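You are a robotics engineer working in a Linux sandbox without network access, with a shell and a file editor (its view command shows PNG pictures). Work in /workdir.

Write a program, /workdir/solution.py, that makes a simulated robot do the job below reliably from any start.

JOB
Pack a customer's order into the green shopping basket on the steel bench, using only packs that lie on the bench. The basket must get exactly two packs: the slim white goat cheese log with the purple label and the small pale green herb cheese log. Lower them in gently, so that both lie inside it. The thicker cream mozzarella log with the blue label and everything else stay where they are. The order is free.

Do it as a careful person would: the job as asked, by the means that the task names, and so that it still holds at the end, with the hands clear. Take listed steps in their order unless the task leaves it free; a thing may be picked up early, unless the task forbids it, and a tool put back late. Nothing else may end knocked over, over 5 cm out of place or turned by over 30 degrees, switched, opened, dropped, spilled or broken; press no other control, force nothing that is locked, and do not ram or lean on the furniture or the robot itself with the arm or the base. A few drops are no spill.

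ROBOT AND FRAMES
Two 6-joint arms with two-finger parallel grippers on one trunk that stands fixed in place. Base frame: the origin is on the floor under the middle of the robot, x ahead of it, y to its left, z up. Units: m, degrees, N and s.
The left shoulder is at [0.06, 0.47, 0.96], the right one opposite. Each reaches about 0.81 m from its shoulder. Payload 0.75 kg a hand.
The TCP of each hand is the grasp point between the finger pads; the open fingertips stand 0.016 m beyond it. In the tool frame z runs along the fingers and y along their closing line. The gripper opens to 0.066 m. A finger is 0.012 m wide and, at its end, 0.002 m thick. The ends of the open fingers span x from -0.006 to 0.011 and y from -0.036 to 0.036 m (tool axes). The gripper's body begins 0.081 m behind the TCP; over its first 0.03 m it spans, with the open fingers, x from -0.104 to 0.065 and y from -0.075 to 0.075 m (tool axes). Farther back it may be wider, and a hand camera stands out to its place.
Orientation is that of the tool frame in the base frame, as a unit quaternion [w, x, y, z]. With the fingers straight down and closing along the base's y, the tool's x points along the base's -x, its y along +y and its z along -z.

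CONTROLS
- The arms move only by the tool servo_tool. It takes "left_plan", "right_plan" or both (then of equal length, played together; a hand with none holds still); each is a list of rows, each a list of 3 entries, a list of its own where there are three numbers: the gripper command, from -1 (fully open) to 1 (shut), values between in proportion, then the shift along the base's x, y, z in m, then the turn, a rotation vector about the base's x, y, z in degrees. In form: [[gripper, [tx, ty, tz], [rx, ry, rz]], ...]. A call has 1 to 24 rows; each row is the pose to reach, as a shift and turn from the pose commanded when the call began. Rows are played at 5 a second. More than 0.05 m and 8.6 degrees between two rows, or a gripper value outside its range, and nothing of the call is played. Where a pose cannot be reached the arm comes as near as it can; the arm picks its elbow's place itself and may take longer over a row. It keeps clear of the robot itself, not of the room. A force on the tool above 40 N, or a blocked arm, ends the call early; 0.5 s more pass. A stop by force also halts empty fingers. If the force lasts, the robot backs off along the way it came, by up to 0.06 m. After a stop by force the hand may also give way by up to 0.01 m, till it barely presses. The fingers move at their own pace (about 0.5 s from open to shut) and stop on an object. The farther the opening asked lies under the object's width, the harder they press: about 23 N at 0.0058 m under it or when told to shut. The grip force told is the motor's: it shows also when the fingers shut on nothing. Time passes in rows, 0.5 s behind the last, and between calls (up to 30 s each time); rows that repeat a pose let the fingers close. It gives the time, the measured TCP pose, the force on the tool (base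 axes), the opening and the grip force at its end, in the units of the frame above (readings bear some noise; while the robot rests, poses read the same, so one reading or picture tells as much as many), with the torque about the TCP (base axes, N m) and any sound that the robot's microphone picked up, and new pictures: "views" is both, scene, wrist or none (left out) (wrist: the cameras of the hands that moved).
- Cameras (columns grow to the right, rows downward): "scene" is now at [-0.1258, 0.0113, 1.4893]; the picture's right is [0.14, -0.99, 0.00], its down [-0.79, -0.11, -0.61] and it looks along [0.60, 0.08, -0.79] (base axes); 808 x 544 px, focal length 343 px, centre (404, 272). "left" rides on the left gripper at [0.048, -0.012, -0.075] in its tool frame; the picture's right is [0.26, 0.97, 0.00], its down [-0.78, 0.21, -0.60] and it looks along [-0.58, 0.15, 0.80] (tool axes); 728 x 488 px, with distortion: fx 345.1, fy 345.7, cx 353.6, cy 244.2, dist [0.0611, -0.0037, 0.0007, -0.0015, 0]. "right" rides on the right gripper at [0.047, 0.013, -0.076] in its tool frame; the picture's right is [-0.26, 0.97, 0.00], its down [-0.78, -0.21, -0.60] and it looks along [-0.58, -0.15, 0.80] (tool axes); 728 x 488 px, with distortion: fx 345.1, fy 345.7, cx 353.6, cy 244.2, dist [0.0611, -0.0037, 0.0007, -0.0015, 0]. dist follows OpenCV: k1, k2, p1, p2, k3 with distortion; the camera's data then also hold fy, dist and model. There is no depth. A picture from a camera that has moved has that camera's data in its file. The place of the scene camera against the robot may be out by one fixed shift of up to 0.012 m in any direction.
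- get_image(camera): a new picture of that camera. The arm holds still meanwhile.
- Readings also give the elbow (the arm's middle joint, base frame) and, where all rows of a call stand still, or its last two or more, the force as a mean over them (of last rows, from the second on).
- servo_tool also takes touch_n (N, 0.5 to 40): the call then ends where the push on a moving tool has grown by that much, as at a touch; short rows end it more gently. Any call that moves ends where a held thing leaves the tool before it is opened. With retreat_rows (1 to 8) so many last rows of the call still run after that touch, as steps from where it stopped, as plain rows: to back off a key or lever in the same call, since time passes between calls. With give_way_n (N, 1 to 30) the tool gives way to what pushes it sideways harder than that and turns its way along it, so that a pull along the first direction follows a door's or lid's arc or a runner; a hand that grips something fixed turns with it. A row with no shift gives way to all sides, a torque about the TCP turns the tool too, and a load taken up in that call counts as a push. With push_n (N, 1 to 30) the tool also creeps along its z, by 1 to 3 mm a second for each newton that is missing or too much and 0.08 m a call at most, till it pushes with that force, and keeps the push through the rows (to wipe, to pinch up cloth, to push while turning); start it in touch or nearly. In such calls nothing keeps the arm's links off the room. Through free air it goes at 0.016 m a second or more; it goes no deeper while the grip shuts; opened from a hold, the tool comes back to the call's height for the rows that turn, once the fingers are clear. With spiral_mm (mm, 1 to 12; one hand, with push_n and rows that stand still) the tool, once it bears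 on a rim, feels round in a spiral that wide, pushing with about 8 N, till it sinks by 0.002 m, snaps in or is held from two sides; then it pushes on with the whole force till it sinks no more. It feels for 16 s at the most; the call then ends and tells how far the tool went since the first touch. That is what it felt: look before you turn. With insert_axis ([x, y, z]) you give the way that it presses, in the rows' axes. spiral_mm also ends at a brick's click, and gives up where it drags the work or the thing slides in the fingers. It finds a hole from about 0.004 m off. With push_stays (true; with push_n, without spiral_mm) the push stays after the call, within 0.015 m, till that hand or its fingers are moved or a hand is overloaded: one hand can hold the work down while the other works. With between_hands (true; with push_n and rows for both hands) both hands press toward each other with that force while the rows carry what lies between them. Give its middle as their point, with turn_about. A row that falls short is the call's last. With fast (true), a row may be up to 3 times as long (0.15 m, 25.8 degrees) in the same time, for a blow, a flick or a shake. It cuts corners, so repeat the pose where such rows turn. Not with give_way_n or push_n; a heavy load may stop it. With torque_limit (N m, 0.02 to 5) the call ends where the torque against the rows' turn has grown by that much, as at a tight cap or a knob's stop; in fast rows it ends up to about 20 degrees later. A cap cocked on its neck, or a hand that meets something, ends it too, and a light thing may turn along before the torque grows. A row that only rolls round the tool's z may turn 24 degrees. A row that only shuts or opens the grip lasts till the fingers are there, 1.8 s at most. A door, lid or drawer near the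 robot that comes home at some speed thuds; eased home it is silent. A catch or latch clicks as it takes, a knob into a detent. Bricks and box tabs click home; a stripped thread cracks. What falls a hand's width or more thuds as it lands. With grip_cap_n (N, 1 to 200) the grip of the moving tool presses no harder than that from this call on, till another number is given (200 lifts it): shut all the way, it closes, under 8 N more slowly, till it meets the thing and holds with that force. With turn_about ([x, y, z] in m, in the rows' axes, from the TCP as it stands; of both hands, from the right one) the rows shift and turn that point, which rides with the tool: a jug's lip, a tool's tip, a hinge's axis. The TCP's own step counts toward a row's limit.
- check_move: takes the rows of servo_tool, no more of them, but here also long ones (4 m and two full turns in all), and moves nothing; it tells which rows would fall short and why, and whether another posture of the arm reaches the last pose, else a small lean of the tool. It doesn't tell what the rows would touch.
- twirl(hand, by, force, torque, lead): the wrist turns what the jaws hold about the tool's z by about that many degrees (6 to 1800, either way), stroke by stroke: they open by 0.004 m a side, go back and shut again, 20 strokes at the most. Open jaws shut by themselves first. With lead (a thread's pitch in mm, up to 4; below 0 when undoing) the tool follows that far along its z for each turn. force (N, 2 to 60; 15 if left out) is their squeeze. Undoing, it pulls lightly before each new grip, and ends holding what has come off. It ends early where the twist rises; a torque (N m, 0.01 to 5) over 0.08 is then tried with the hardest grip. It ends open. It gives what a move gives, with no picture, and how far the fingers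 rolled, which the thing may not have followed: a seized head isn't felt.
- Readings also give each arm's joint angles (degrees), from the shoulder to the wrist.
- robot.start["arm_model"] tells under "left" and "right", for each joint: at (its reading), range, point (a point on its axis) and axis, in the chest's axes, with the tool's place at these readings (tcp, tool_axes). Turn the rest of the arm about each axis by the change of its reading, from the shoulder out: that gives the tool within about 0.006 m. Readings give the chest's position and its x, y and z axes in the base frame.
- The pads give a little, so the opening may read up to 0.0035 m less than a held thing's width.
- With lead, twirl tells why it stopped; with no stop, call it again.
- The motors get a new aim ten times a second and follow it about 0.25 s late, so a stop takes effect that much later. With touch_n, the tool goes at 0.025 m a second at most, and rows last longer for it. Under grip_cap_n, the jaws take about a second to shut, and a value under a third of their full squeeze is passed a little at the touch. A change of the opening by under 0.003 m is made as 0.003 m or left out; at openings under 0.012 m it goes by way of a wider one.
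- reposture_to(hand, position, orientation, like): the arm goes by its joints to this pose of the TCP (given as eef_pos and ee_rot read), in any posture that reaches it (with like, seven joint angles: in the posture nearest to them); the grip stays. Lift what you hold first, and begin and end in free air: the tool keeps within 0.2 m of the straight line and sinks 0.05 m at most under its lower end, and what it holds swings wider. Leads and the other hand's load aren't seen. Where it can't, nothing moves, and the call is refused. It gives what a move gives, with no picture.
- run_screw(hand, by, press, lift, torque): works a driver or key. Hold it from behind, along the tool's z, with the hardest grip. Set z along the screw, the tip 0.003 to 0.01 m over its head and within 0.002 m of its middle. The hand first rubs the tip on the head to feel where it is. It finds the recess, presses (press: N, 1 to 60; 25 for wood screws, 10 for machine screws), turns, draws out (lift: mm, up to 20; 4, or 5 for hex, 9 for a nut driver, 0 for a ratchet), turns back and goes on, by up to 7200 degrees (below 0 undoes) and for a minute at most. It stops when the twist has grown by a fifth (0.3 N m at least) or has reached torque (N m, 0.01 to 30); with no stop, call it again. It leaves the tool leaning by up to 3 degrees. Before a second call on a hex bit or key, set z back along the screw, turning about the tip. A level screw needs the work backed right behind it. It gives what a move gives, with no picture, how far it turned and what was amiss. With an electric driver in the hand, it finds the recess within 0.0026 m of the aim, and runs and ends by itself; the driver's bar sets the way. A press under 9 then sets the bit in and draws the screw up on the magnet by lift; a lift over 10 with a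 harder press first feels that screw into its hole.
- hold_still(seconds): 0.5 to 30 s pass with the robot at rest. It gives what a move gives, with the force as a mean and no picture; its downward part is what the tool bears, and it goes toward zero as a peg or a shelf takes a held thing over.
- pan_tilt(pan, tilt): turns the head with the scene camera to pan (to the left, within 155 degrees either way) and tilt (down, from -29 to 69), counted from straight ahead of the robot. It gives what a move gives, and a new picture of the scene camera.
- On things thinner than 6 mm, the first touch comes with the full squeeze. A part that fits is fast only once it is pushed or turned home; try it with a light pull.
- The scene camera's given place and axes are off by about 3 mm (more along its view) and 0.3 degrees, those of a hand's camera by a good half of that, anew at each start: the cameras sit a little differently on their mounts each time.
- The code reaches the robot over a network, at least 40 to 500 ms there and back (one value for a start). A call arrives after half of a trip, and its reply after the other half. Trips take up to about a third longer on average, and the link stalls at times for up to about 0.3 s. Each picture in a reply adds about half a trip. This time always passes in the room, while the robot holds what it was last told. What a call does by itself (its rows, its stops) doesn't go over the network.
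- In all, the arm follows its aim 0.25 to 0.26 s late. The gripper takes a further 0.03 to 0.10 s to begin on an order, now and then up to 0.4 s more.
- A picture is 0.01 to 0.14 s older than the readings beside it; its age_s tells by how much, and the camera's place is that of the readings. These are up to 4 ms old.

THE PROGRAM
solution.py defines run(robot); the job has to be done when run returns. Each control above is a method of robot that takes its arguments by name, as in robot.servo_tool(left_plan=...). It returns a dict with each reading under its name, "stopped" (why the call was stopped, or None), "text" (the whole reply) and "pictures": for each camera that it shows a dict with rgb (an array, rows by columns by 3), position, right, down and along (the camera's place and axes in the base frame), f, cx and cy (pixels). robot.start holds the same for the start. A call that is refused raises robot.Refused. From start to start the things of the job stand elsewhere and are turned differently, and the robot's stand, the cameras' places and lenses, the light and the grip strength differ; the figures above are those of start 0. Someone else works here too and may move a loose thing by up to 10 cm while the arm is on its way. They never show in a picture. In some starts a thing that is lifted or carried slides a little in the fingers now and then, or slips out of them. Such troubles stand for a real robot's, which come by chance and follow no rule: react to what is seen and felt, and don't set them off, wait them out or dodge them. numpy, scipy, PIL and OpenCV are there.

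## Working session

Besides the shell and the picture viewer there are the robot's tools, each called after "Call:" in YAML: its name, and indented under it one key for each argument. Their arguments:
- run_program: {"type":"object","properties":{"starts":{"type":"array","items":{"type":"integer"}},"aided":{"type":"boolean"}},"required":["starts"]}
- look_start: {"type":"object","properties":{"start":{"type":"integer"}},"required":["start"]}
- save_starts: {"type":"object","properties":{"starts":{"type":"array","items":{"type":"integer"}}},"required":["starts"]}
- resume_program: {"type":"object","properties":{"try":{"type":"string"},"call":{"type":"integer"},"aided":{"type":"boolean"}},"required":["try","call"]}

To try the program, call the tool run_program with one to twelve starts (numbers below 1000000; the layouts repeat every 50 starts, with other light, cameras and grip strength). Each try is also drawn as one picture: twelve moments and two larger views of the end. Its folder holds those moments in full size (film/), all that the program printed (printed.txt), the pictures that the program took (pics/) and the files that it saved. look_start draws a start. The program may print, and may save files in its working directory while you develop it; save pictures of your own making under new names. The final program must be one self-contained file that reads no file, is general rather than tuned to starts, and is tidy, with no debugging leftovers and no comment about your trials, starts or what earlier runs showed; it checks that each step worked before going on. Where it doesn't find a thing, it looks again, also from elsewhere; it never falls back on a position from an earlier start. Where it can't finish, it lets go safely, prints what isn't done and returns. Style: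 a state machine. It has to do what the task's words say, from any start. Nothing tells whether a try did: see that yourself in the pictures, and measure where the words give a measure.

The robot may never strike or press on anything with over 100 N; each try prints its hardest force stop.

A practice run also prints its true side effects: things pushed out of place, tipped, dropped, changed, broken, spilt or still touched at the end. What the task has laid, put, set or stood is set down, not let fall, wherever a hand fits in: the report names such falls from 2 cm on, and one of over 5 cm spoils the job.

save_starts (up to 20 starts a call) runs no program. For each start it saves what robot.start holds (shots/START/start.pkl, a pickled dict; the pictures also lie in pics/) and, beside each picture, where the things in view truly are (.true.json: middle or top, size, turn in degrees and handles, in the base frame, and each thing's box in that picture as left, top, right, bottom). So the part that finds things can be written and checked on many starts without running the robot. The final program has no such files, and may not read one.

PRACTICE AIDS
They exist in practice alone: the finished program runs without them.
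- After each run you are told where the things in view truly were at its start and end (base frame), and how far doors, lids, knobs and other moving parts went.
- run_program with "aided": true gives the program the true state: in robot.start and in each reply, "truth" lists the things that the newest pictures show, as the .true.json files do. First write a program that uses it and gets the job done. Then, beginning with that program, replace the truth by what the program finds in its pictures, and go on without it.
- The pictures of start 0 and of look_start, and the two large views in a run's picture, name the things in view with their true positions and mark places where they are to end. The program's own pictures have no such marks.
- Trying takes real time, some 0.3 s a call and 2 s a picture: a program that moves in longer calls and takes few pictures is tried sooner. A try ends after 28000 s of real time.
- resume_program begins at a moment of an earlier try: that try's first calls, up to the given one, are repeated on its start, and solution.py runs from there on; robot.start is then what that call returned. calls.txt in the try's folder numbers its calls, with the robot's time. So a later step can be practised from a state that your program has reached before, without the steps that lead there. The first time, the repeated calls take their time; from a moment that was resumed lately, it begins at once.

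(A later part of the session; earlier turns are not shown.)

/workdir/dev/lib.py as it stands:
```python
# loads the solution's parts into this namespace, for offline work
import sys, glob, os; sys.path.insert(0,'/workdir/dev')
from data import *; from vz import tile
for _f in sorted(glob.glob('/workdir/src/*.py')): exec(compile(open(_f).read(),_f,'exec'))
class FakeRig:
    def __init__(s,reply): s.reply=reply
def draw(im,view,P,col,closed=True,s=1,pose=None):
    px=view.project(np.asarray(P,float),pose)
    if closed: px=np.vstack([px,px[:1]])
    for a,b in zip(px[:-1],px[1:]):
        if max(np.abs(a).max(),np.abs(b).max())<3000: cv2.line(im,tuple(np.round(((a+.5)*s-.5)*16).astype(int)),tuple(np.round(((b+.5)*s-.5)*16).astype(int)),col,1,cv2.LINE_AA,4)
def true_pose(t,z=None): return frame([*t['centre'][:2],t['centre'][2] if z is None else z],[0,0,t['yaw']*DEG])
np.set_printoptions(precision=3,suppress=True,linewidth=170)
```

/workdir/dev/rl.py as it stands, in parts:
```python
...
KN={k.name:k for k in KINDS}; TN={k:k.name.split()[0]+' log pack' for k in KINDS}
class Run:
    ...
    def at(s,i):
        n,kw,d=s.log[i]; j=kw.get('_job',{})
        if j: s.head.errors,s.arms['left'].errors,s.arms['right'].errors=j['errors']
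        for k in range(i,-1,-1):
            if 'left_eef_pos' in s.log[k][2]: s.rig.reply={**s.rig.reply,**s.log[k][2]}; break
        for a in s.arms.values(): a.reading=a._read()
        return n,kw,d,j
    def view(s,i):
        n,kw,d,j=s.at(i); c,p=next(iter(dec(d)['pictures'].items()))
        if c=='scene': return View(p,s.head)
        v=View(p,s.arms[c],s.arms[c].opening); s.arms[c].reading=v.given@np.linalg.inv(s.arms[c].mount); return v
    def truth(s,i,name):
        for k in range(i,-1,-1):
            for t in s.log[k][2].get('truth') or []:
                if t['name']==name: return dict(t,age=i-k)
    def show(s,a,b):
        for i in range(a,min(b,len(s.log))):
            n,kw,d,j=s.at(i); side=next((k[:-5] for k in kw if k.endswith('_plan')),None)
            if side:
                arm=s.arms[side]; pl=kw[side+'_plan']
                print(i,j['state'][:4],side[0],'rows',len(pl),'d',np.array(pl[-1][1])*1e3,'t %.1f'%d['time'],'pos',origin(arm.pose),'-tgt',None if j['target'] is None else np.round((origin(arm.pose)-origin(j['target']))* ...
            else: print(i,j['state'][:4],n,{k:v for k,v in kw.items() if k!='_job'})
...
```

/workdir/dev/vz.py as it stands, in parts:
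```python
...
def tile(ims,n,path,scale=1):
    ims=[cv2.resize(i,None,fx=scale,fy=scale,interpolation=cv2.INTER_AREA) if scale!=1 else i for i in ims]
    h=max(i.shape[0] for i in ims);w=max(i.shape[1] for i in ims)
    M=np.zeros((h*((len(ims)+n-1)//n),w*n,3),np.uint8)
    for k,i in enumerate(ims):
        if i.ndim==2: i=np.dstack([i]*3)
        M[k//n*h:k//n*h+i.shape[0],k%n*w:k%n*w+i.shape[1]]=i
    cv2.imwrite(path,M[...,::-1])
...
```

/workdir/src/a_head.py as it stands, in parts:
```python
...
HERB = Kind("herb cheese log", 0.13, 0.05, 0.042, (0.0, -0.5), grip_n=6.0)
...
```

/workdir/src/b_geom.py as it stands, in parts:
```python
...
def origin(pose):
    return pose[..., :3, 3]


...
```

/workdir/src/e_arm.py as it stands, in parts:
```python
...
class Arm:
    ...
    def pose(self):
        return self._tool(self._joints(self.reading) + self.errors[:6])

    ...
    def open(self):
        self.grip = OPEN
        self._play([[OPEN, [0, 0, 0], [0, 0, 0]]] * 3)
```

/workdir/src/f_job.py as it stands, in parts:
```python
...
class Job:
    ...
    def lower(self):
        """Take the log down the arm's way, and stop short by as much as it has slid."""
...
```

Call:
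run_program:
  starts: [50,51,52,53,54,55,56,57,58,59,60,61]
  aided: true

```text
start 50: the program ran to its end; ended at 493 s after 234 calls; force stops 0; side effects: none; picture: runs/016_start50/film.png
truly, at the start (base frame, m): goat log pack middle [0.38, 0.35, 0.821], turned -73.0 degrees; shopping basket middle [0.528, -0.031, 0.915], turned -179.0 degrees; herb log pack middle [0.436, -0.387, 0.821], turned -34.0 degrees; mozzarella log pack middle [0.49, -0.49, 0.825], turned 0.0 degrees
truly, at the end (base frame, m): goat log pack middle [0.522, -0.054, 0.825], turned 89.0 degrees; shopping basket middle [0.528, -0.031, 0.915], turned -179.0 degrees; herb log pack middle [0.438, -0.06, 0.825], turned 92.0 degrees; mozzarella log pack middle [0.49, -0.49, 0.825], turned 0.0 degrees
truly, parts that move: shopping basket right handle turns from 90 (shut) to -12 (open) degrees: 90 at the start, 90 to 90 on the way, 90 at the end; shopping basket left handle turns from 90 (shut) to -12 (open) degrees: 90 at the start, 90 to 90 on the way, 90 at the end; deli scale tare button slides from 0 (shut) to 2 (open) mm: -0 at the start, -0 to -0 on the way, -0 at the end
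[50] the herb cheese log isn't under the hand
[74] the right arm stopped in row 6 (right hand): the held thing left the tool; the commanded pose is now the measu
[138] the left arm stopped in row 6 (left hand): the held thing left the tool; the commanded pose is now the measure
[165] the left arm stopped in row 10 (left hand): the held thing left the tool; the commanded pose is now the measur
appr46 reco51 appr60 reco75 appr88 rele116 appr124 reco139 appr149 reco166 appr179 hand197 rele227 fini235 t=490

start 51: the program ran to its end; ended at 244 s after 117 calls; force stops 0; side effects: none; picture: runs/016_start51/film.png
truly, at the start (base frame, m): goat log pack middle [0.378, 0.313, 0.821], turned 63.0 degrees; shopping basket middle [0.42, -0.02, 0.915], turned -90.0 degrees; herb log pack middle [0.339, -0.388, 0.821], turned -159.0 degrees; shopping basket right handle middle [0.421, -0.182, 1.034], turned to 90.0 degrees (shut 90.0, open -12.0); mozzarella log pack middle [0.39, -0.49, 0.825], turned 0.0 degrees; shopping basket left handle middle [0.421, 0.142, 1.034], turned to 90.0 degrees (shut 90.0, open -12.0); tub lid middle [0.57, -0.43, 0.851], turned -90.0 degrees; tub lid middle [0.58, -0.56, 0.86], turned -80.0 degrees; tub lid middle [0.575, -0.3, 0.885], turned -90.0 degrees; herb feta tub middle [0.57, -0.43, 0.826], turned -90.0 degrees; grated parmesan tub middle [0.58, -0.56, 0.831], turned -80.0 degrees; spare price tag middle [0.56, 0.52, 0.801], turned -90.0 degrees; expired brined feta tub middle [0.575, -0.3, 0.843], turned -90.0 degrees
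truly, at the end (base frame, m): goat log pack middle [0.414, 0.052, 0.825], turned -42.0 degrees; shopping basket middle [0.42, -0.02, 0.915], turned -90.0 degrees; herb log pack middle [0.422, -0.094, 0.825], turned -103.0 degrees; mozzarella log pack middle [0.39, -0.49, 0.825], turned 0.0 degrees; shopping basket right handle middle [0.421, -0.182, 1.034], turned to 90.0 degrees (shut 90.0, open -12.0)
truly, parts that move: shopping basket right handle turns from 90 (shut) to -12 (open) degrees: 90 at the start, 90 to 90 on the way, 90 at the end; shopping basket left handle turns from 90 (shut) to -12 (open) degrees: 90 at the start, 90 to 90 on the way, 90 at the end; deli scale tare button slides from 0 (shut) to 2 (open) mm: -0 at the start, -0 to -0 on the way, -0 at the end; sealer switch turns from -22 (shut) to 22 (open) degrees: -22 at the start, -22 to -22 on the way, -22 at the end; print button slides from 0 (shut) to 3 (open) mm: -0 at the start, -0 to -0 on the way, -0 at the end
appr46 rele74 appr82 rele110 fini118 t=242

start 52: the program ran to its end; ended at 211 s after 118 calls; force stops 0; side effects: none; picture: runs/016_start52/film.png
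truly, at the start (base frame, m): goat log pack middle [0.353, 0.396, 0.821], turned 129.0 degrees; shopping basket middle [0.42, 0.03, 0.915], turned -90.0 degrees; herb log pack middle [0.414, -0.287, 0.821], turned 85.0 degrees; shopping basket left handle middle [0.421, 0.192, 1.034], turned to 90.0 degrees (shut 90.0, open -12.0); mozzarella log pack middle [0.39, -0.44, 0.825], turned 0.0 degrees; shopping basket right handle middle [0.421, -0.132, 1.034], turned to 90.0 degrees (shut 90.0, open -12.0); tub lid middle [0.58, -0.51, 0.86], turned -80.0 degrees; tub lid middle [0.57, -0.38, 0.851], turned -90.0 degrees; grated parmesan tub middle [0.58, -0.51, 0.831], turned -80.0 degrees; herb feta tub middle [0.57, -0.38, 0.826], turned -90.0 degrees; tub lid middle [0.57, -0.65, 0.858], turned -90.0 degrees; fresh cut baby swiss wedge middle [0.578, 0.441, 0.818], turned -80.0 degrees; tub lid middle [0.575, -0.25, 0.885], turned -90.0 degrees
truly, at the end (base frame, m): goat log pack middle [0.413, 0.103, 0.825], turned 138.0 degrees; shopping basket middle [0.42, 0.03, 0.915], turned -90.0 degrees; herb log pack middle [0.412, -0.042, 0.825], turned -89.0 degrees; mozzarella log pack middle [0.39, -0.44, 0.825], turned 0.0 degrees; shopping basket left handle middle [0.421, 0.192, 1.034], turned to 90.0 degrees (shut 90.0, open -12.0)
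truly, parts that move: shopping basket left handle turns from 90 (shut) to -12 (open) degrees: 90 at the start, 90 to 90 on the way, 90 at the end; shopping basket right handle turns from 90 (shut) to -12 (open) degrees: 90 at the start, 90 to 90 on the way, 90 at the end; deli scale tare button slides from 0 (shut) to 2 (open) mm: -0 at the start, -0 to -0 on the way, -0 at the end; sealer switch turns from -22 (shut) to 22 (open) degrees: -22 at the start, -22 to -22 on the way, -22 at the end; print button slides from 0 (shut) to 3 (open) mm: -0 at the start, -0 to -0 on the way, -0 at the end; printer switch turns from -22 (shut) to 22 (open) degrees: -22 at the start, -22 to -22 on the way, -22 at the end
appr46 rele75 appr83 rele111 fini119 t=209

start 53: the program ran to its end; ended at 388 s after 178 calls; force stops 0; side effects: none; picture: runs/016_start53/film.png
truly, at the start (base frame, m): goat log pack middle [0.297, 0.282, 0.821], turned 103.0 degrees; shopping basket middle [0.42, -0.07, 0.915], turned -90.0 degrees; herb log pack middle [0.443, -0.402, 0.821], turned -79.0 degrees; shopping basket right handle middle [0.421, -0.232, 1.034], turned to 90.0 degrees (shut 90.0, open -12.0); mozzarella log pack middle [0.39, -0.54, 0.825], turned 0.0 degrees; tub lid middle [0.575, -0.35, 0.885], turned -90.0 degrees; tub lid middle [0.57, -0.48, 0.851], turned -90.0 degrees; shopping basket left handle middle [0.421, 0.092, 1.034], turned to 90.0 degrees (shut 90.0, open -12.0); herb feta tub middle [0.57, -0.48, 0.826], turned -90.0 degrees; tub lid middle [0.58, -0.61, 0.86], turned -80.0 degrees; expired brined feta tub middle [0.575, -0.35, 0.843], turned -90.0 degrees; spare price tag middle [0.56, 0.47, 0.801], turned -90.0 degrees
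truly, at the end (base frame, m): goat log pack middle [0.404, 0.023, 0.825], turned -177.0 degrees; shopping basket middle [0.42, -0.07, 0.915], turned -90.0 degrees; herb log pack middle [0.406, -0.145, 0.825], turned 51.0 degrees; mozzarella log pack middle [0.39, -0.54, 0.825], turned 0.0 degrees; shopping basket right handle middle [0.421, -0.232, 1.034], turned to 90.0 degrees (shut 90.0, open -12.0)
truly, parts that move: shopping basket right handle turns from 90 (shut) to -12 (open) degrees: 90 at the start, 90 to 90 on the way, 90 at the end; shopping basket left handle turns from 90 (shut) to -12 (open) degrees: 90 at the start, 90 to 90 on the way, 90 at the end; deli scale tare button slides from 0 (shut) to 2 (open) mm: -0 at the start, -0 to -0 on the way, -0 at the end; sealer switch turns from -22 (shut) to 22 (open) degrees: -22 at the start, -22 to -22 on the way, -22 at the end; print button slides from 0 (shut) to 3 (open) mm: -0 at the start, -0 to -0 on the way, -0 at the end; printer switch turns from -22 (shut) to 22 (open) degrees: -22 at the start, -22 to -22 on the way, -22 at the end
[50] the herb cheese log isn't under the hand
[69] the right hand came down on something
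[91] the right hand came down on something
appr46 reco51 appr60 reco70 appr82 reco92 appr107 rele135 appr143 rele171 fini179 t=386

start 54: the program ran to its end; ended at 297 s after 131 calls; force stops 0; side effects: none; picture: runs/016_start54/film.png
truly, at the start (base frame, m): goat log pack middle [0.415, 0.363, 0.821], turned 143.0 degrees; shopping basket middle [0.47, -0.02, 0.915], turned -90.0 degrees; herb log pack middle [0.475, -0.302, 0.821], turned -25.0 degrees; shopping basket right handle middle [0.471, -0.182, 1.034], turned to 90.0 degrees (shut 90.0, open -12.0); mozzarella log pack middle [0.44, -0.49, 0.825], turned 0.0 degrees; shopping basket left handle middle [0.471, 0.142, 1.034], turned to 90.0 degrees (shut 90.0, open -12.0); tub lid middle [0.62, -0.43, 0.851], turned -90.0 degrees
truly, at the end (base frame, m): goat log pack middle [0.451, 0.065, 0.825], turned 134.0 degrees; shopping basket middle [0.47, -0.02, 0.915], turned -90.0 degrees; herb log pack middle [0.461, -0.085, 0.825], turned -79.0 degrees; mozzarella log pack middle [0.44, -0.49, 0.825], turned 0.0 degrees
truly, parts that move: shopping basket right handle turns from 90 (shut) to -12 (open) degrees: 90 at the start, 90 to 90 on the way, 90 at the end; shopping basket left handle turns from 90 (shut) to -12 (open) degrees: 90 at the start, 90 to 90 on the way, 90 at the end; sealer switch turns from -22 (shut) to 22 (open) degrees: -22 at the start, -22 to -22 on the way, -22 at the end; deli scale tare button slides from 0 (shut) to 2 (open) mm: -0 at the start, -0 to -0 on the way, -0 at the end; print button slides from 0 (shut) to 3 (open) mm: -0 at the start, -0 to -0 on the way, -0 at the end; printer switch turns from -22 (shut) to 22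 (open) degrees: -22 at the start, -22 to -22 on the way, -22 at the end
[50] the herb cheese log isn't under the hand
appr46 reco51 appr60 rele88 appr96 rele124 fini132 t=295

start 55: the program ran to its end; ended at 203 s after 117 calls; force stops 0; side effects: none; picture: runs/016_start55/film.png
truly, at the start (base frame, m): goat log pack middle [0.415, 0.471, 0.821], turned 10.0 degrees; shopping basket middle [0.451, 0.021, 0.915], turned 2.0 degrees; herb log pack middle [0.383, -0.269, 0.821], turned -11.0 degrees; mozzarella log pack middle [0.39, -0.44, 0.825], turned 0.0 degrees; tub lid middle [0.58, -0.51, 0.86], turned -80.0 degrees; tub lid middle [0.57, -0.38, 0.851], turned -90.0 degrees; grated parmesan tub middle [0.58, -0.51, 0.831], turned -80.0 degrees; herb feta tub middle [0.57, -0.38, 0.826], turned -90.0 degrees; tub lid middle [0.57, -0.65, 0.858], turned -90.0 degrees; fresh cut baby swiss wedge middle [0.578, 0.441, 0.818], turned -80.0 degrees; tub lid middle [0.575, -0.25, 0.885], turned -90.0 degrees
truly, at the end (base frame, m): goat log pack middle [0.345, 0.024, 0.825], turned 93.0 degrees; shopping basket middle [0.451, 0.021, 0.915], turned 2.0 degrees; herb log pack middle [0.426, -0.006, 0.825], turned 83.0 degrees; mozzarella log pack middle [0.39, -0.44, 0.825], turned 0.0 degrees
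truly, parts that move: shopping basket left handle turns from 90 (shut) to -12 (open) degrees: 90 at the start, 90 to 90 on the way, 90 at the end; deli scale tare button slides from 0 (shut) to 2 (open) mm: -0 at the start, -0 to -0 on the way, -0 at the end; shopping basket right handle turns from 90 (shut) to -12 (open) degrees: 90 at the start, 90 to 90 on the way, 90 at the end; sealer switch turns from -22 (shut) to 22 (open) degrees: -22 at the start, -22 to -22 on the way, -22 at the end
appr46 rele74 appr82 rele110 fini118 t=201

start 56: the program ran to its end; ended at 196 s after 117 calls; force stops 0; side effects: none; picture: runs/016_start56/film.png
truly, at the start (base frame, m): goat log pack middle [0.428, 0.331, 0.821], turned -148.0 degrees; shopping basket middle [0.432, -0.025, 0.915], turned 0.0 degrees; herb log pack middle [0.49, -0.258, 0.821], turned 34.0 degrees; mozzarella log pack middle [0.44, -0.44, 0.825], turned 0.0 degrees; tub lid middle [0.63, -0.51, 0.86], turned -80.0 degrees; tub lid middle [0.62, -0.38, 0.851], turned -90.0 degrees
truly, at the end (base frame, m): goat log pack middle [0.345, -0.027, 0.825], turned 89.0 degrees; shopping basket middle [0.432, -0.025, 0.915], turned 0.0 degrees; herb log pack middle [0.464, -0.017, 0.825], turned 17.0 degrees; mozzarella log pack middle [0.44, -0.44, 0.825], turned 0.0 degrees
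truly, parts that move: shopping basket left handle turns from 90 (shut) to -12 (open) degrees: 90 at the start, 90 to 90 on the way, 90 at the end; shopping basket right handle turns from 90 (shut) to -12 (open) degrees: 90 at the start, 90 to 90 on the way, 90 at the end; sealer switch turns from -22 (shut) to 22 (open) degrees: -22 at the start, -22 to -22 on the way, -22 at the end; deli scale tare button slides from 0 (shut) to 2 (open) mm: -0 at the start, -0 to -0 on the way, -0 at the end; printer switch turns from -22 (shut) to 22 (open) degrees: -22 at the start, -22 to -22 on the way, -22 at the end
appr46 rele74 appr82 rele110 fini118 t=195

start 57: the program ran to its end; ended at 226 s after 131 calls; force stops 0; side effects: none; picture: runs/016_start57/film.png
truly, at the start (base frame, m): goat log pack middle [0.343, 0.288, 0.821], turned 24.0 degrees; shopping basket middle [0.42, -0.02, 0.915], turned -90.0 degrees; herb log pack middle [0.396, -0.32, 0.821], turned 179.0 degrees; shopping basket right handle middle [0.421, -0.182, 1.034], turned to 90.0 degrees (shut 90.0, open -12.0); mozzarella log pack middle [0.39, -0.49, 0.825], turned 0.0 degrees; shopping basket left handle middle [0.421, 0.142, 1.034], turned to 90.0 degrees (shut 90.0, open -12.0); tub lid middle [0.57, -0.43, 0.851], turned -90.0 degrees; tub lid middle [0.58, -0.56, 0.86], turned -80.0 degrees; tub lid middle [0.575, -0.3, 0.885], turned -90.0 degrees; herb feta tub middle [0.57, -0.43, 0.826], turned -90.0 degrees; grated parmesan tub middle [0.58, -0.56, 0.831], turned -80.0 degrees; spare price tag middle [0.56, 0.52, 0.801], turned -90.0 degrees; fresh cut baby swiss wedge middle [0.578, 0.391, 0.818], turned -80.0 degrees
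truly, at the end (base frame, m): goat log pack middle [0.41, 0.038, 0.825], turned 46.0 degrees; shopping basket middle [0.42, -0.02, 0.915], turned -90.0 degrees; herb log pack middle [0.409, -0.091, 0.825], turned -139.0 degrees; mozzarella log pack middle [0.39, -0.49, 0.825], turned 0.0 degrees; shopping basket right handle middle [0.421, -0.182, 1.034], turned to 90.0 degrees (shut 90.0, open -12.0)
truly, parts that move: shopping basket right handle turns from 90 (shut) to -12 (open) degrees: 90 at the start, 90 to 90 on the way, 90 at the end; shopping basket left handle turns from 90 (shut) to -12 (open) degrees: 90 at the start, 90 to 90 on the way, 90 at the end; deli scale tare button slides from 0 (shut) to 2 (open) mm: -0 at the start, -0 to -0 on the way, -0 at the end; sealer switch turns from -22 (shut) to 22 (open) degrees: -22 at the start, -22 to -22 on the way, -22 at the end; print button slides from 0 (shut) to 3 (open) mm: -0 at the start, -0 to -0 on the way, -0 at the end
[86] the goat cheese log isn't under the hand
appr46 rele74 appr82 reco87 appr96 rele124 fini132 t=225

start 58: the program ran to its end; ended at 210 s after 117 calls; force stops 0; side effects: none; picture: runs/016_start58/film.png
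truly, at the start (base frame, m): goat log pack middle [0.364, 0.363, 0.821], turned -57.0 degrees; shopping basket middle [0.42, -0.02, 0.915], turned -90.0 degrees; herb log pack middle [0.419, -0.387, 0.821], turned 7.0 degrees; shopping basket right handle middle [0.421, -0.182, 1.034], turned to 90.0 degrees (shut 90.0, open -12.0); mozzarella log pack middle [0.39, -0.49, 0.825], turned 0.0 degrees; shopping basket left handle middle [0.421, 0.142, 1.034], turned to 90.0 degrees (shut 90.0, open -12.0); tub lid middle [0.57, -0.43, 0.851], turned -90.0 degrees; tub lid middle [0.58, -0.56, 0.86], turned -80.0 degrees; tub lid middle [0.575, -0.3, 0.885], turned -90.0 degrees; herb feta tub middle [0.57, -0.43, 0.826], turned -90.0 degrees; grated parmesan tub middle [0.58, -0.56, 0.831], turned -80.0 degrees; spare price tag middle [0.56, 0.52, 0.801], turned -90.0 degrees; fresh cut baby swiss wedge middle [0.578, 0.391, 0.818], turned -80.0 degrees; expired brined feta tub middle [0.575, -0.3, 0.843], turned -90.0 degrees
truly, at the end (base frame, m): goat log pack middle [0.412, 0.045, 0.825], turned -45.0 degrees; shopping basket middle [0.42, -0.02, 0.915], turned -90.0 degrees; herb log pack middle [0.422, -0.096, 0.825], turned 124.0 degrees; mozzarella log pack middle [0.39, -0.49, 0.825], turned 0.0 degrees; shopping basket right handle middle [0.421, -0.182, 1.034], turned to 90.0 degrees (shut 90.0, open -12.0)
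truly, parts that move: shopping basket right handle turns from 90 (shut) to -12 (open) degrees: 90 at the start, 90 to 90 on the way, 90 at the end; shopping basket left handle turns from 90 (shut) to -12 (open) degrees: 90 at the start, 90 to 90 on the way, 90 at the end; deli scale tare button slides from 0 (shut) to 2 (open) mm: -0 at the start, -0 to -0 on the way, -0 at the end; sealer switch turns from -22 (shut) to 22 (open) degrees: -22 at the start, -22 to -22 on the way, -22 at the end; print button slides from 0 (shut) to 3 (open) mm: -0 at the start, -0 to -0 on the way, -0 at the end; printer switch turns from -22 (shut) to 22 (open) degrees: -22 at the start, -22 to -22 on the way, -22 at the end
appr46 rele74 appr82 rele110 fini118 t=208

start 59: the program ran to its end; ended at 253 s after 138 calls; force stops 0; side effects: none; picture: runs/016_start59/film.png
truly, at the start (base frame, m): goat log pack middle [0.396, 0.233, 0.821], turned -165.0 degrees; shopping basket middle [0.47, -0.07, 0.915], turned -90.0 degrees; herb log pack middle [0.463, -0.398, 0.821], turned 50.0 degrees; shopping basket right handle middle [0.471, -0.232, 1.034], turned to 90.0 degrees (shut 90.0, open -12.0); mozzarella log pack middle [0.44, -0.54, 0.825], turned 0.0 degrees; shopping basket left handle middle [0.471, 0.092, 1.034], turned to 90.0 degrees (shut 90.0, open -12.0); tub lid middle [0.625, -0.35, 0.885], turned -90.0 degrees; tub lid middle [0.62, -0.48, 0.851], turned -90.0 degrees
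truly, at the end (base frame, m): goat log pack middle [0.47, -0.061, 0.825], turned 142.0 degrees; shopping basket middle [0.47, -0.07, 0.915], turned -90.0 degrees; herb log pack middle [0.45, -0.147, 0.825], turned -38.0 degrees; mozzarella log pack middle [0.44, -0.54, 0.825], turned 0.0 degrees; shopping basket right handle middle [0.471, -0.232, 1.034], turned to 90.0 degrees (shut 90.0, open -12.0)
truly, parts that move: shopping basket right handle turns from 90 (shut) to -12 (open) degrees: 90 at the start, 90 to 90 on the way, 90 at the end; shopping basket left handle turns from 90 (shut) to -12 (open) degrees: 90 at the start, 90 to 90 on the way, 90 at the end; deli scale tare button slides from 0 (shut) to 2 (open) mm: -0 at the start, -0 to -0 on the way, -0 at the end; print button slides from 0 (shut) to 3 (open) mm: -0 at the start, -0 to -0 on the way, -0 at the end; sealer switch turns from -22 (shut) to 22 (open) degrees: -22 at the start, -22 to -22 on the way, -22 at the end
appr46 rele74 appr82 hand100 rele131 fini139 t=251

start 60: the program ran to its end; ended at 240 s after 117 calls; force stops 0; side effects: none; picture: runs/016_start60/film.png
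truly, at the start (base frame, m): goat log pack middle [0.5, 0.329, 0.821], turned -88.0 degrees; shopping basket middle [0.47, -0.02, 0.915], turned -90.0 degrees; herb log pack middle [0.379, -0.357, 0.821], turned -82.0 degrees; mozzarella log pack middle [0.44, -0.49, 0.825], turned 0.0 degrees; shopping basket right handle middle [0.471, -0.182, 1.034], turned to 90.0 degrees (shut 90.0, open -12.0); shopping basket left handle middle [0.471, 0.142, 1.034], turned to 90.0 degrees (shut 90.0, open -12.0); tub lid middle [0.62, -0.43, 0.851], turned -90.0 degrees; tub lid middle [0.63, -0.56, 0.86], turned -80.0 degrees
truly, at the end (base frame, m): goat log pack middle [0.462, 0.049, 0.825], turned -126.0 degrees; shopping basket middle [0.47, -0.02, 0.915], turned -90.0 degrees; herb log pack middle [0.471, -0.09, 0.825], turned 61.0 degrees; mozzarella log pack middle [0.44, -0.49, 0.825], turned 0.0 degrees
truly, parts that move: shopping basket right handle turns from 90 (shut) to -12 (open) degrees: 90 at the start, 90 to 90 on the way, 90 at the end; shopping basket left handle turns from 90 (shut) to -12 (open) degrees: 90 at the start, 90 to 90 on the way, 90 at the end; sealer switch turns from -22 (shut) to 22 (open) degrees: -22 at the start, -22 to -22 on the way, -22 at the end; deli scale tare button slides from 0 (shut) to 2 (open) mm: -0 at the start, -0 to -0 on the way, -0 at the end; print button slides from 0 (shut) to 3 (open) mm: -0 at the start, -0 to -0 on the way, -0 at the end; printer switch turns from -22 (shut) to 22 (open) degrees: -22 at the start, -22 to -22 on the way, -22 at the end
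appr46 rele74 appr82 rele110 fini118 t=238

start 61: the program ran to its end; ended at 254 s after 140 calls; force stops 0; side effects: none; picture: runs/016_start61/film.png
truly, at the start (base frame, m): goat log pack middle [0.357, 0.267, 0.821], turned 58.0 degrees; shopping basket middle [0.445, -0.111, 0.915], turned 3.0 degrees; herb log pack middle [0.42, -0.412, 0.821], turned 5.0 degrees; mozzarella log pack middle [0.39, -0.54, 0.825], turned 0.0 degrees; shopping basket left handle middle [0.283, -0.119, 1.034], turned to 90.0 degrees (shut 90.0, open -12.0); tub lid middle [0.575, -0.35, 0.885], turned -90.0 degrees; tub lid middle [0.57, -0.48, 0.851], turned -90.0 degrees; herb feta tub middle [0.57, -0.48, 0.826], turned -90.0 degrees; tub lid middle [0.58, -0.61, 0.86], turned -80.0 degrees; expired brined feta tub middle [0.575, -0.35, 0.843], turned -90.0 degrees; spare price tag middle [0.56, 0.47, 0.801], turned -90.0 degrees
truly, at the end (base frame, m): goat log pack middle [0.482, -0.112, 0.825], turned 53.0 degrees; shopping basket middle [0.445, -0.111, 0.915], turned 3.0 degrees; herb log pack middle [0.371, -0.132, 0.825], turned 92.0 degrees; mozzarella log pack middle [0.39, -0.54, 0.825], turned 0.0 degrees
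truly, parts that move: shopping basket left handle turns from 90 (shut) to -12 (open) degrees: 90 at the start, 90 to 90 on the way, 90 at the end; deli scale tare button slides from 0 (shut) to 2 (open) mm: -0 at the start, -0 to -0 on the way, -0 at the end; shopping basket right handle turns from 90 (shut) to -12 (open) degrees: 90 at the start, 90 to 90 on the way, 90 at the end; sealer switch turns from -22 (shut) to 22 (open) degrees: -22 at the start, -22 to -22 on the way, -22 at the end; printer lid turns from 0 (shut) to 80 (open) degrees: -0 at the start, -0 to -0 on the way, -0 at the end
appr46 rele74 appr82 hand100 rele131 fini141 t=252
```

```bash
cd /workdir && cat > dev/an.py <<'E'
exec(open('/workdir/dev/rl.py').read())
def summary(name):
    r=Run(name); line=''; prev=None
    for i in range(1,len(r.log)):
        n,kw,d,j=r.at(i); k=KN[j['kind']]; arm=r.arms[j['arm']]; st=j['state']
        if n=='servo_tool':
            side=next(x[:-5] for x in kw if x.endswith('_plan')); F=d[side+'_wrist_force']
            if st=='GRASP' and prev!='GRASP': fz=-99
            if st=='LOWER' and prev!='LOWER': fz=-99
            if st in('GRASP','LOWER'): fz=max(fz,F[2])
            if d['stopped']: line+=' [%d STOP z%.3f]'%(i,r.arms[side].pose[2,3])
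            prev=st
        if n=='get_image' and kw['camera']==j['arm'] and j['arm']:
            t=r.truth(i,TN[k]); last=r.log[i-1][1]
            if st=='GRASP' and 'grip_cap_n' in last:
                r.view(i); e=arm.pose[:3,:3].T@(np.array(t['centre'])-origin(arm.pose))*1e3 if t else [0,0,0]; R=arm.pose[:3,:3]
                line+='\n %s %s%s G%d F%.0f e(%.0f %.0f %.0f) lean%.0f w%.0f g%.1f |'%(name[9:],k.name[0],j['arm'][0],i,fz,*e,np.degrees(np.arccos(-R[2,2])),arm.opening*1e3,r.rig.reply[arm.side+'_gripper_force'])
            elif st in('LIFT','CARRY','LOWER','HAND_OVER','RELEASE','SET_ASIDE') and j['held'] is not None:
                h=r.log[i+1][1]['_job']['held']; h=j['held'] if h is None else h
                line+=' %s%.0f/%.0f'%(st[0].lower(),h[2,3]*1e3,np.degrees(np.arctan2(h[0,2],h[0,0])))
                if st=='RELEASE' and t: line+=' | F%.0f gap%.0f tilt%d'%(fz,(t['centre'][2]-.825)*1e3,min(t['tilt'],180-t['tilt']))
    return line
if __name__=='__main__':
    for p in sys.argv[1:]:
        for x in sorted(glob.glob('/workdir/runs/'+p)): print(summary(os.path.basename(x)),end='')
    print()
E
python3 dev/an.py '016_*' '015_*'; cat > /tmp/t32.py <<'E'
exec(open('/workdir/dev/rl.py').read())
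r=Run('016_start53'); r.show(62,71); r.show(86,92)
for i in (67,89,113):
    n,kw,d,j=r.at(i); print(i,j['target'][:3],r.truth(i,TN[HERB])['centre'],r.truth(i,TN[HERB])['yaw'],origin(j['logs'][HERB.name]))
ims=[r.view(i).rgb for i in range(60,116) if r.log[i][0]=='get_image' and r.log[i][1]['_job']['state']=='GRASP']
tile(ims[:6],2,'/tmp/a.png',.7)
E
python3 /tmp/t32.py
```

```text
 50 hr G73 F7 e(5 0 2) lean5 w49 g4.5 | [74 STOP z0.873]
 50 hr G101 F6 e(3 0 2) lean3 w48 g6.2 | l1/-0 l1/-1 c3/2 l4/2 r4/2 | F5 gap8 tilt2
 50 gl G137 F7 e(-10 -1 2) lean0 w50 g9.7 | [138 STOP z0.879]
 50 gl G162 F8 e(-10 -1 2) lean0 w50 g9.6 | l9/7 [165 STOP z1.040]
 50 gl G192 F8 e(-9 2 3) lean1 w50 g10.0 | l3/0 l2/1 h3/0 h2/-1 h4/-1 c8/8 l8/8 r8/8 | F5 gap12 tilt20
 51 hr G59 F8 e(4 3 4) lean0 w48 g3.7 | l2/-0 l3/-1 c2/-0 l2/-0 r2/-0 | F5 gap2 tilt3
 51 gl G95 F7 e(3 4 4) lean0 w50 g9.7 | l3/0 l3/0 c3/0 l3/0 r3/0 | F5 gap1 tilt3
 52 hr G59 F7 e(0 1 3) lean0 w49 g4.1 | l3/-0 l3/-0 c3/-0 l3/1 r3/1 | F5 gap0 tilt0
 52 gl G96 F8 e(-10 4 3) lean0 w50 g10.6 | l3/-1 l3/-0 c4/-0 l4/-0 r4/-0 | F5 gap1 tilt1
 53 hr G120 F6 e(4 1 7) lean18 w51 g4.8 | l6/-10 l6/-10 c5/-3 l6/-6 r6/-6 | F5 gap2 tilt7
 53 gl G156 F8 e(5 -7 3) lean0 w50 g10.8 | l8/1 l8/1 c14/2 l14/1 r14/1 | F4 gap4 tilt3
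 54 hr G73 F6 e(2 0 2) lean17 w49 g5.7 | l2/15 l2/15 c2/15 l2/15 r2/15 | F6 gap1 tilt4
 54 gl G109 F7 e(3 -3 3) lean0 w50 g9.3 | l3/0 l3/0 c3/2 l3/3 r3/3 | F4 gap9 tilt5
 55 hr G59 F7 e(4 1 3) lean0 w48 g5.7 | l4/1 l3/0 c3/0 l3/2 r3/2 | F4 gap11 tilt17
 55 gl G95 F7 e(-1 -1 1) lean0 w50 g10.0 | l1/-0 l1/-0 c1/-1 l1/0 r1/0 | F7 gap3 tilt9
 56 hr G59 F6 e(16 1 0) lean9 w48 g5.9 | l3/8 l3/10 c3/10 l3/9 r3/9 | F5 gap1 tilt3
 56 gl G95 F7 e(-0 -5 3) lean0 w50 g9.5 | l3/-0 l3/1 c3/-0 l3/1 r3/1 | F4 gap4 tilt2
 57 hr G59 F7 e(0 1 1) lean0 w48 g5.6 | l1/-0 l1/-0 c1/-0 l-1/2 r-1/2 | F6 gap0 tilt0
 57 gl G109 F7 e(-0 -1 3) lean5 w50 g9.4 | l3/-5 l4/-6 c15/-4 l15/-3 r15/-3 | F4 gap1 tilt1
 58 hr G59 F7 e(10 3 2) lean0 w48 g4.2 | l2/-0 l2/-1 c8/-0 l7/-0 r7/-0 | F5 gap1 tilt1
 58 gl G95 F7 e(2 -4 2) lean0 w50 g9.2 | l2/-0 l8/1 c10/2 l10/2 r10/2 | F7 gap0 tilt1
 59 hr G59 F7 e(-1 -1 3) lean5 w48 g5.0 | l3/5 l3/4 c3/5 l3/5 r3/5 | F6 gap0 tilt1
 59 gl G95 F6 e(-6 6 4) lean0 w50 g9.9 | l4/0 l4/0 h4/-1 h4/-1 h3/-1 c3/0 l4/-1 r4/-1 | F6 gap1 tilt3
 60 hr G59 F7 e(4 -2 3) lean0 w48 g5.2 | l2/2 l2/2 c2/0 l3/-1 r3/-1 | F4 gap0 tilt1
 60 gl G95 F7 e(-2 9 3) lean9 w51 g8.7 | l2/-1 l4/-2 c4/-2 l4/-2 r4/-2 | F4 gap5 tilt7
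 61 hr G59 F8 e(2 -4 2) lean0 w48 g4.3 | l2/0 l2/0 c2/-1 l2/0 r2/0 | F7 gap0 tilt0
 61 gl G95 F8 e(-14 6 3) lean0 w50 g9.7 | l2/1 l2/2 h3/-1 h3/-1 h5/-1 c5/-0 l6/-1 r6/-1 | F11 gap0 tilt0
 5 hr G63 F6 e(6 0 -2) lean26 w48 g5.9 | l-0/25 l-0/25 c-0/25 l-2/25 r-2/25 | F3 gap16 tilt15
 5 gl G99 F7 e(-2 -1 2) lean0 w50 g9.8 | l2/-1 l2/-1 c2/0 l2/0 r2/0 | F5 gap17 tilt21
62 APPR get_image {'camera': 'right'}
63 APPR r rows 7 d [  3.889  32.968 -82.985] t 133.5 pos [ 0.48  -0.352  0.884] -tgt [-3.5 -5.7 58.9] F [-6.4, -3.7, 10.6] w 0.0653 g 0.1 
64 GRAS get_image {'camera': 'right'}
65 GRAS r rows 4 d [ -0.249   4.441 -13.747] t 135.7 pos [ 0.482 -0.345  0.872] -tgt [-0.   0.3 47.2] F [0.9, 1.0, 13.9] w 0.0649 g 0.1 
66 GRAS r rows 4 d [ -0.722  -5.996 -11.361] t 137.2 pos [ 0.48  -0.348  0.859] -tgt [-2.6 -2.1 33.5] F [2.2, 2.2, 10.1] w 0.0653 g 0.1 
67 GRAS get_image {'camera': 'right'}
68 GRAS r rows 4 d [ 7.071  4.662 -1.38 ] t 139.4 pos [ 0.483 -0.348  0.852] -tgt [ 0.  -2.7 26.4] F [-12.3, -3.5, 5.6] w 0.0653 g 0.1 
69 GRAS r rows 4 d [ -7.024  -0.141 -13.038] t 141.1 pos [ 0.485 -0.347  0.851] -tgt [ 2.7 -2.1 25.3] F [3.6, -0.4, 19.9] w 0.0647 g 0.1 
70 RECO l rows 3 d [0. 0. 0.] t 142.5 pos [0.219 0.55  1.16 ] -tgt [-263.9  895.2  335. ] F [1.6, 1.9, 1.3] w 0.066 g 0.0 
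86 GRAS get_image {'camera': 'right'}
87 GRAS r rows 4 d [ 1.552  4.27  -9.914] t 189.0 pos [ 0.481 -0.347  0.87 ] -tgt [-1.2 -2.  44.6] F [0.5, -0.3, 5.2] w 0.066 g 0.0 
88 GRAS r rows 4 d [ 2.347 -3.271 -8.718] t 190.6 pos [ 0.484 -0.349  0.862] -tgt [ 1.7 -3.2 37.3] F [4.3, 2.1, 5.9] w 0.066 g 0.1 
89 GRAS get_image {'camera': 'right'}
90 GRAS r rows 4 d [-1.861  4.643 -9.876] t 192.8 pos [ 0.485 -0.347  0.858] -tgt [ 2.6 -1.4 32.8] F [2.2, -1.0, 12.2] w 0.0649 g 0.0 
91 GRAS r rows 4 d [ -2.586  -0.238 -14.78 ] t 194.4 pos [ 0.487 -0.345  0.852] -tgt [ 4.5  0.2 27.2] F [2.7, 0.6, 23.4] w 0.064 g 0.0 
67 [[-0.188  0.981  0.035  0.482]
 [ 0.978  0.184  0.095 -0.345]
 [ 0.087  0.052 -0.995  0.825]] [0.484, -0.34, 0.821] -78.0 [ 0.482 -0.345  0.821]
89 [[-0.187  0.982 -0.016  0.483]
 [ 0.979  0.188  0.086 -0.345]
 [ 0.087  0.    -0.996  0.825]] [0.484, -0.34, 0.821] -78.0 [ 0.482 -0.345  0.821]
113 [[-0.229  0.949  0.218  0.48 ]
 [ 0.959  0.181  0.218 -0.343]
 [ 0.168  0.259 -0.951  0.828]] [0.484, -0.34, 0.821] -78.0 [ 0.482 -0.341  0.821]
```

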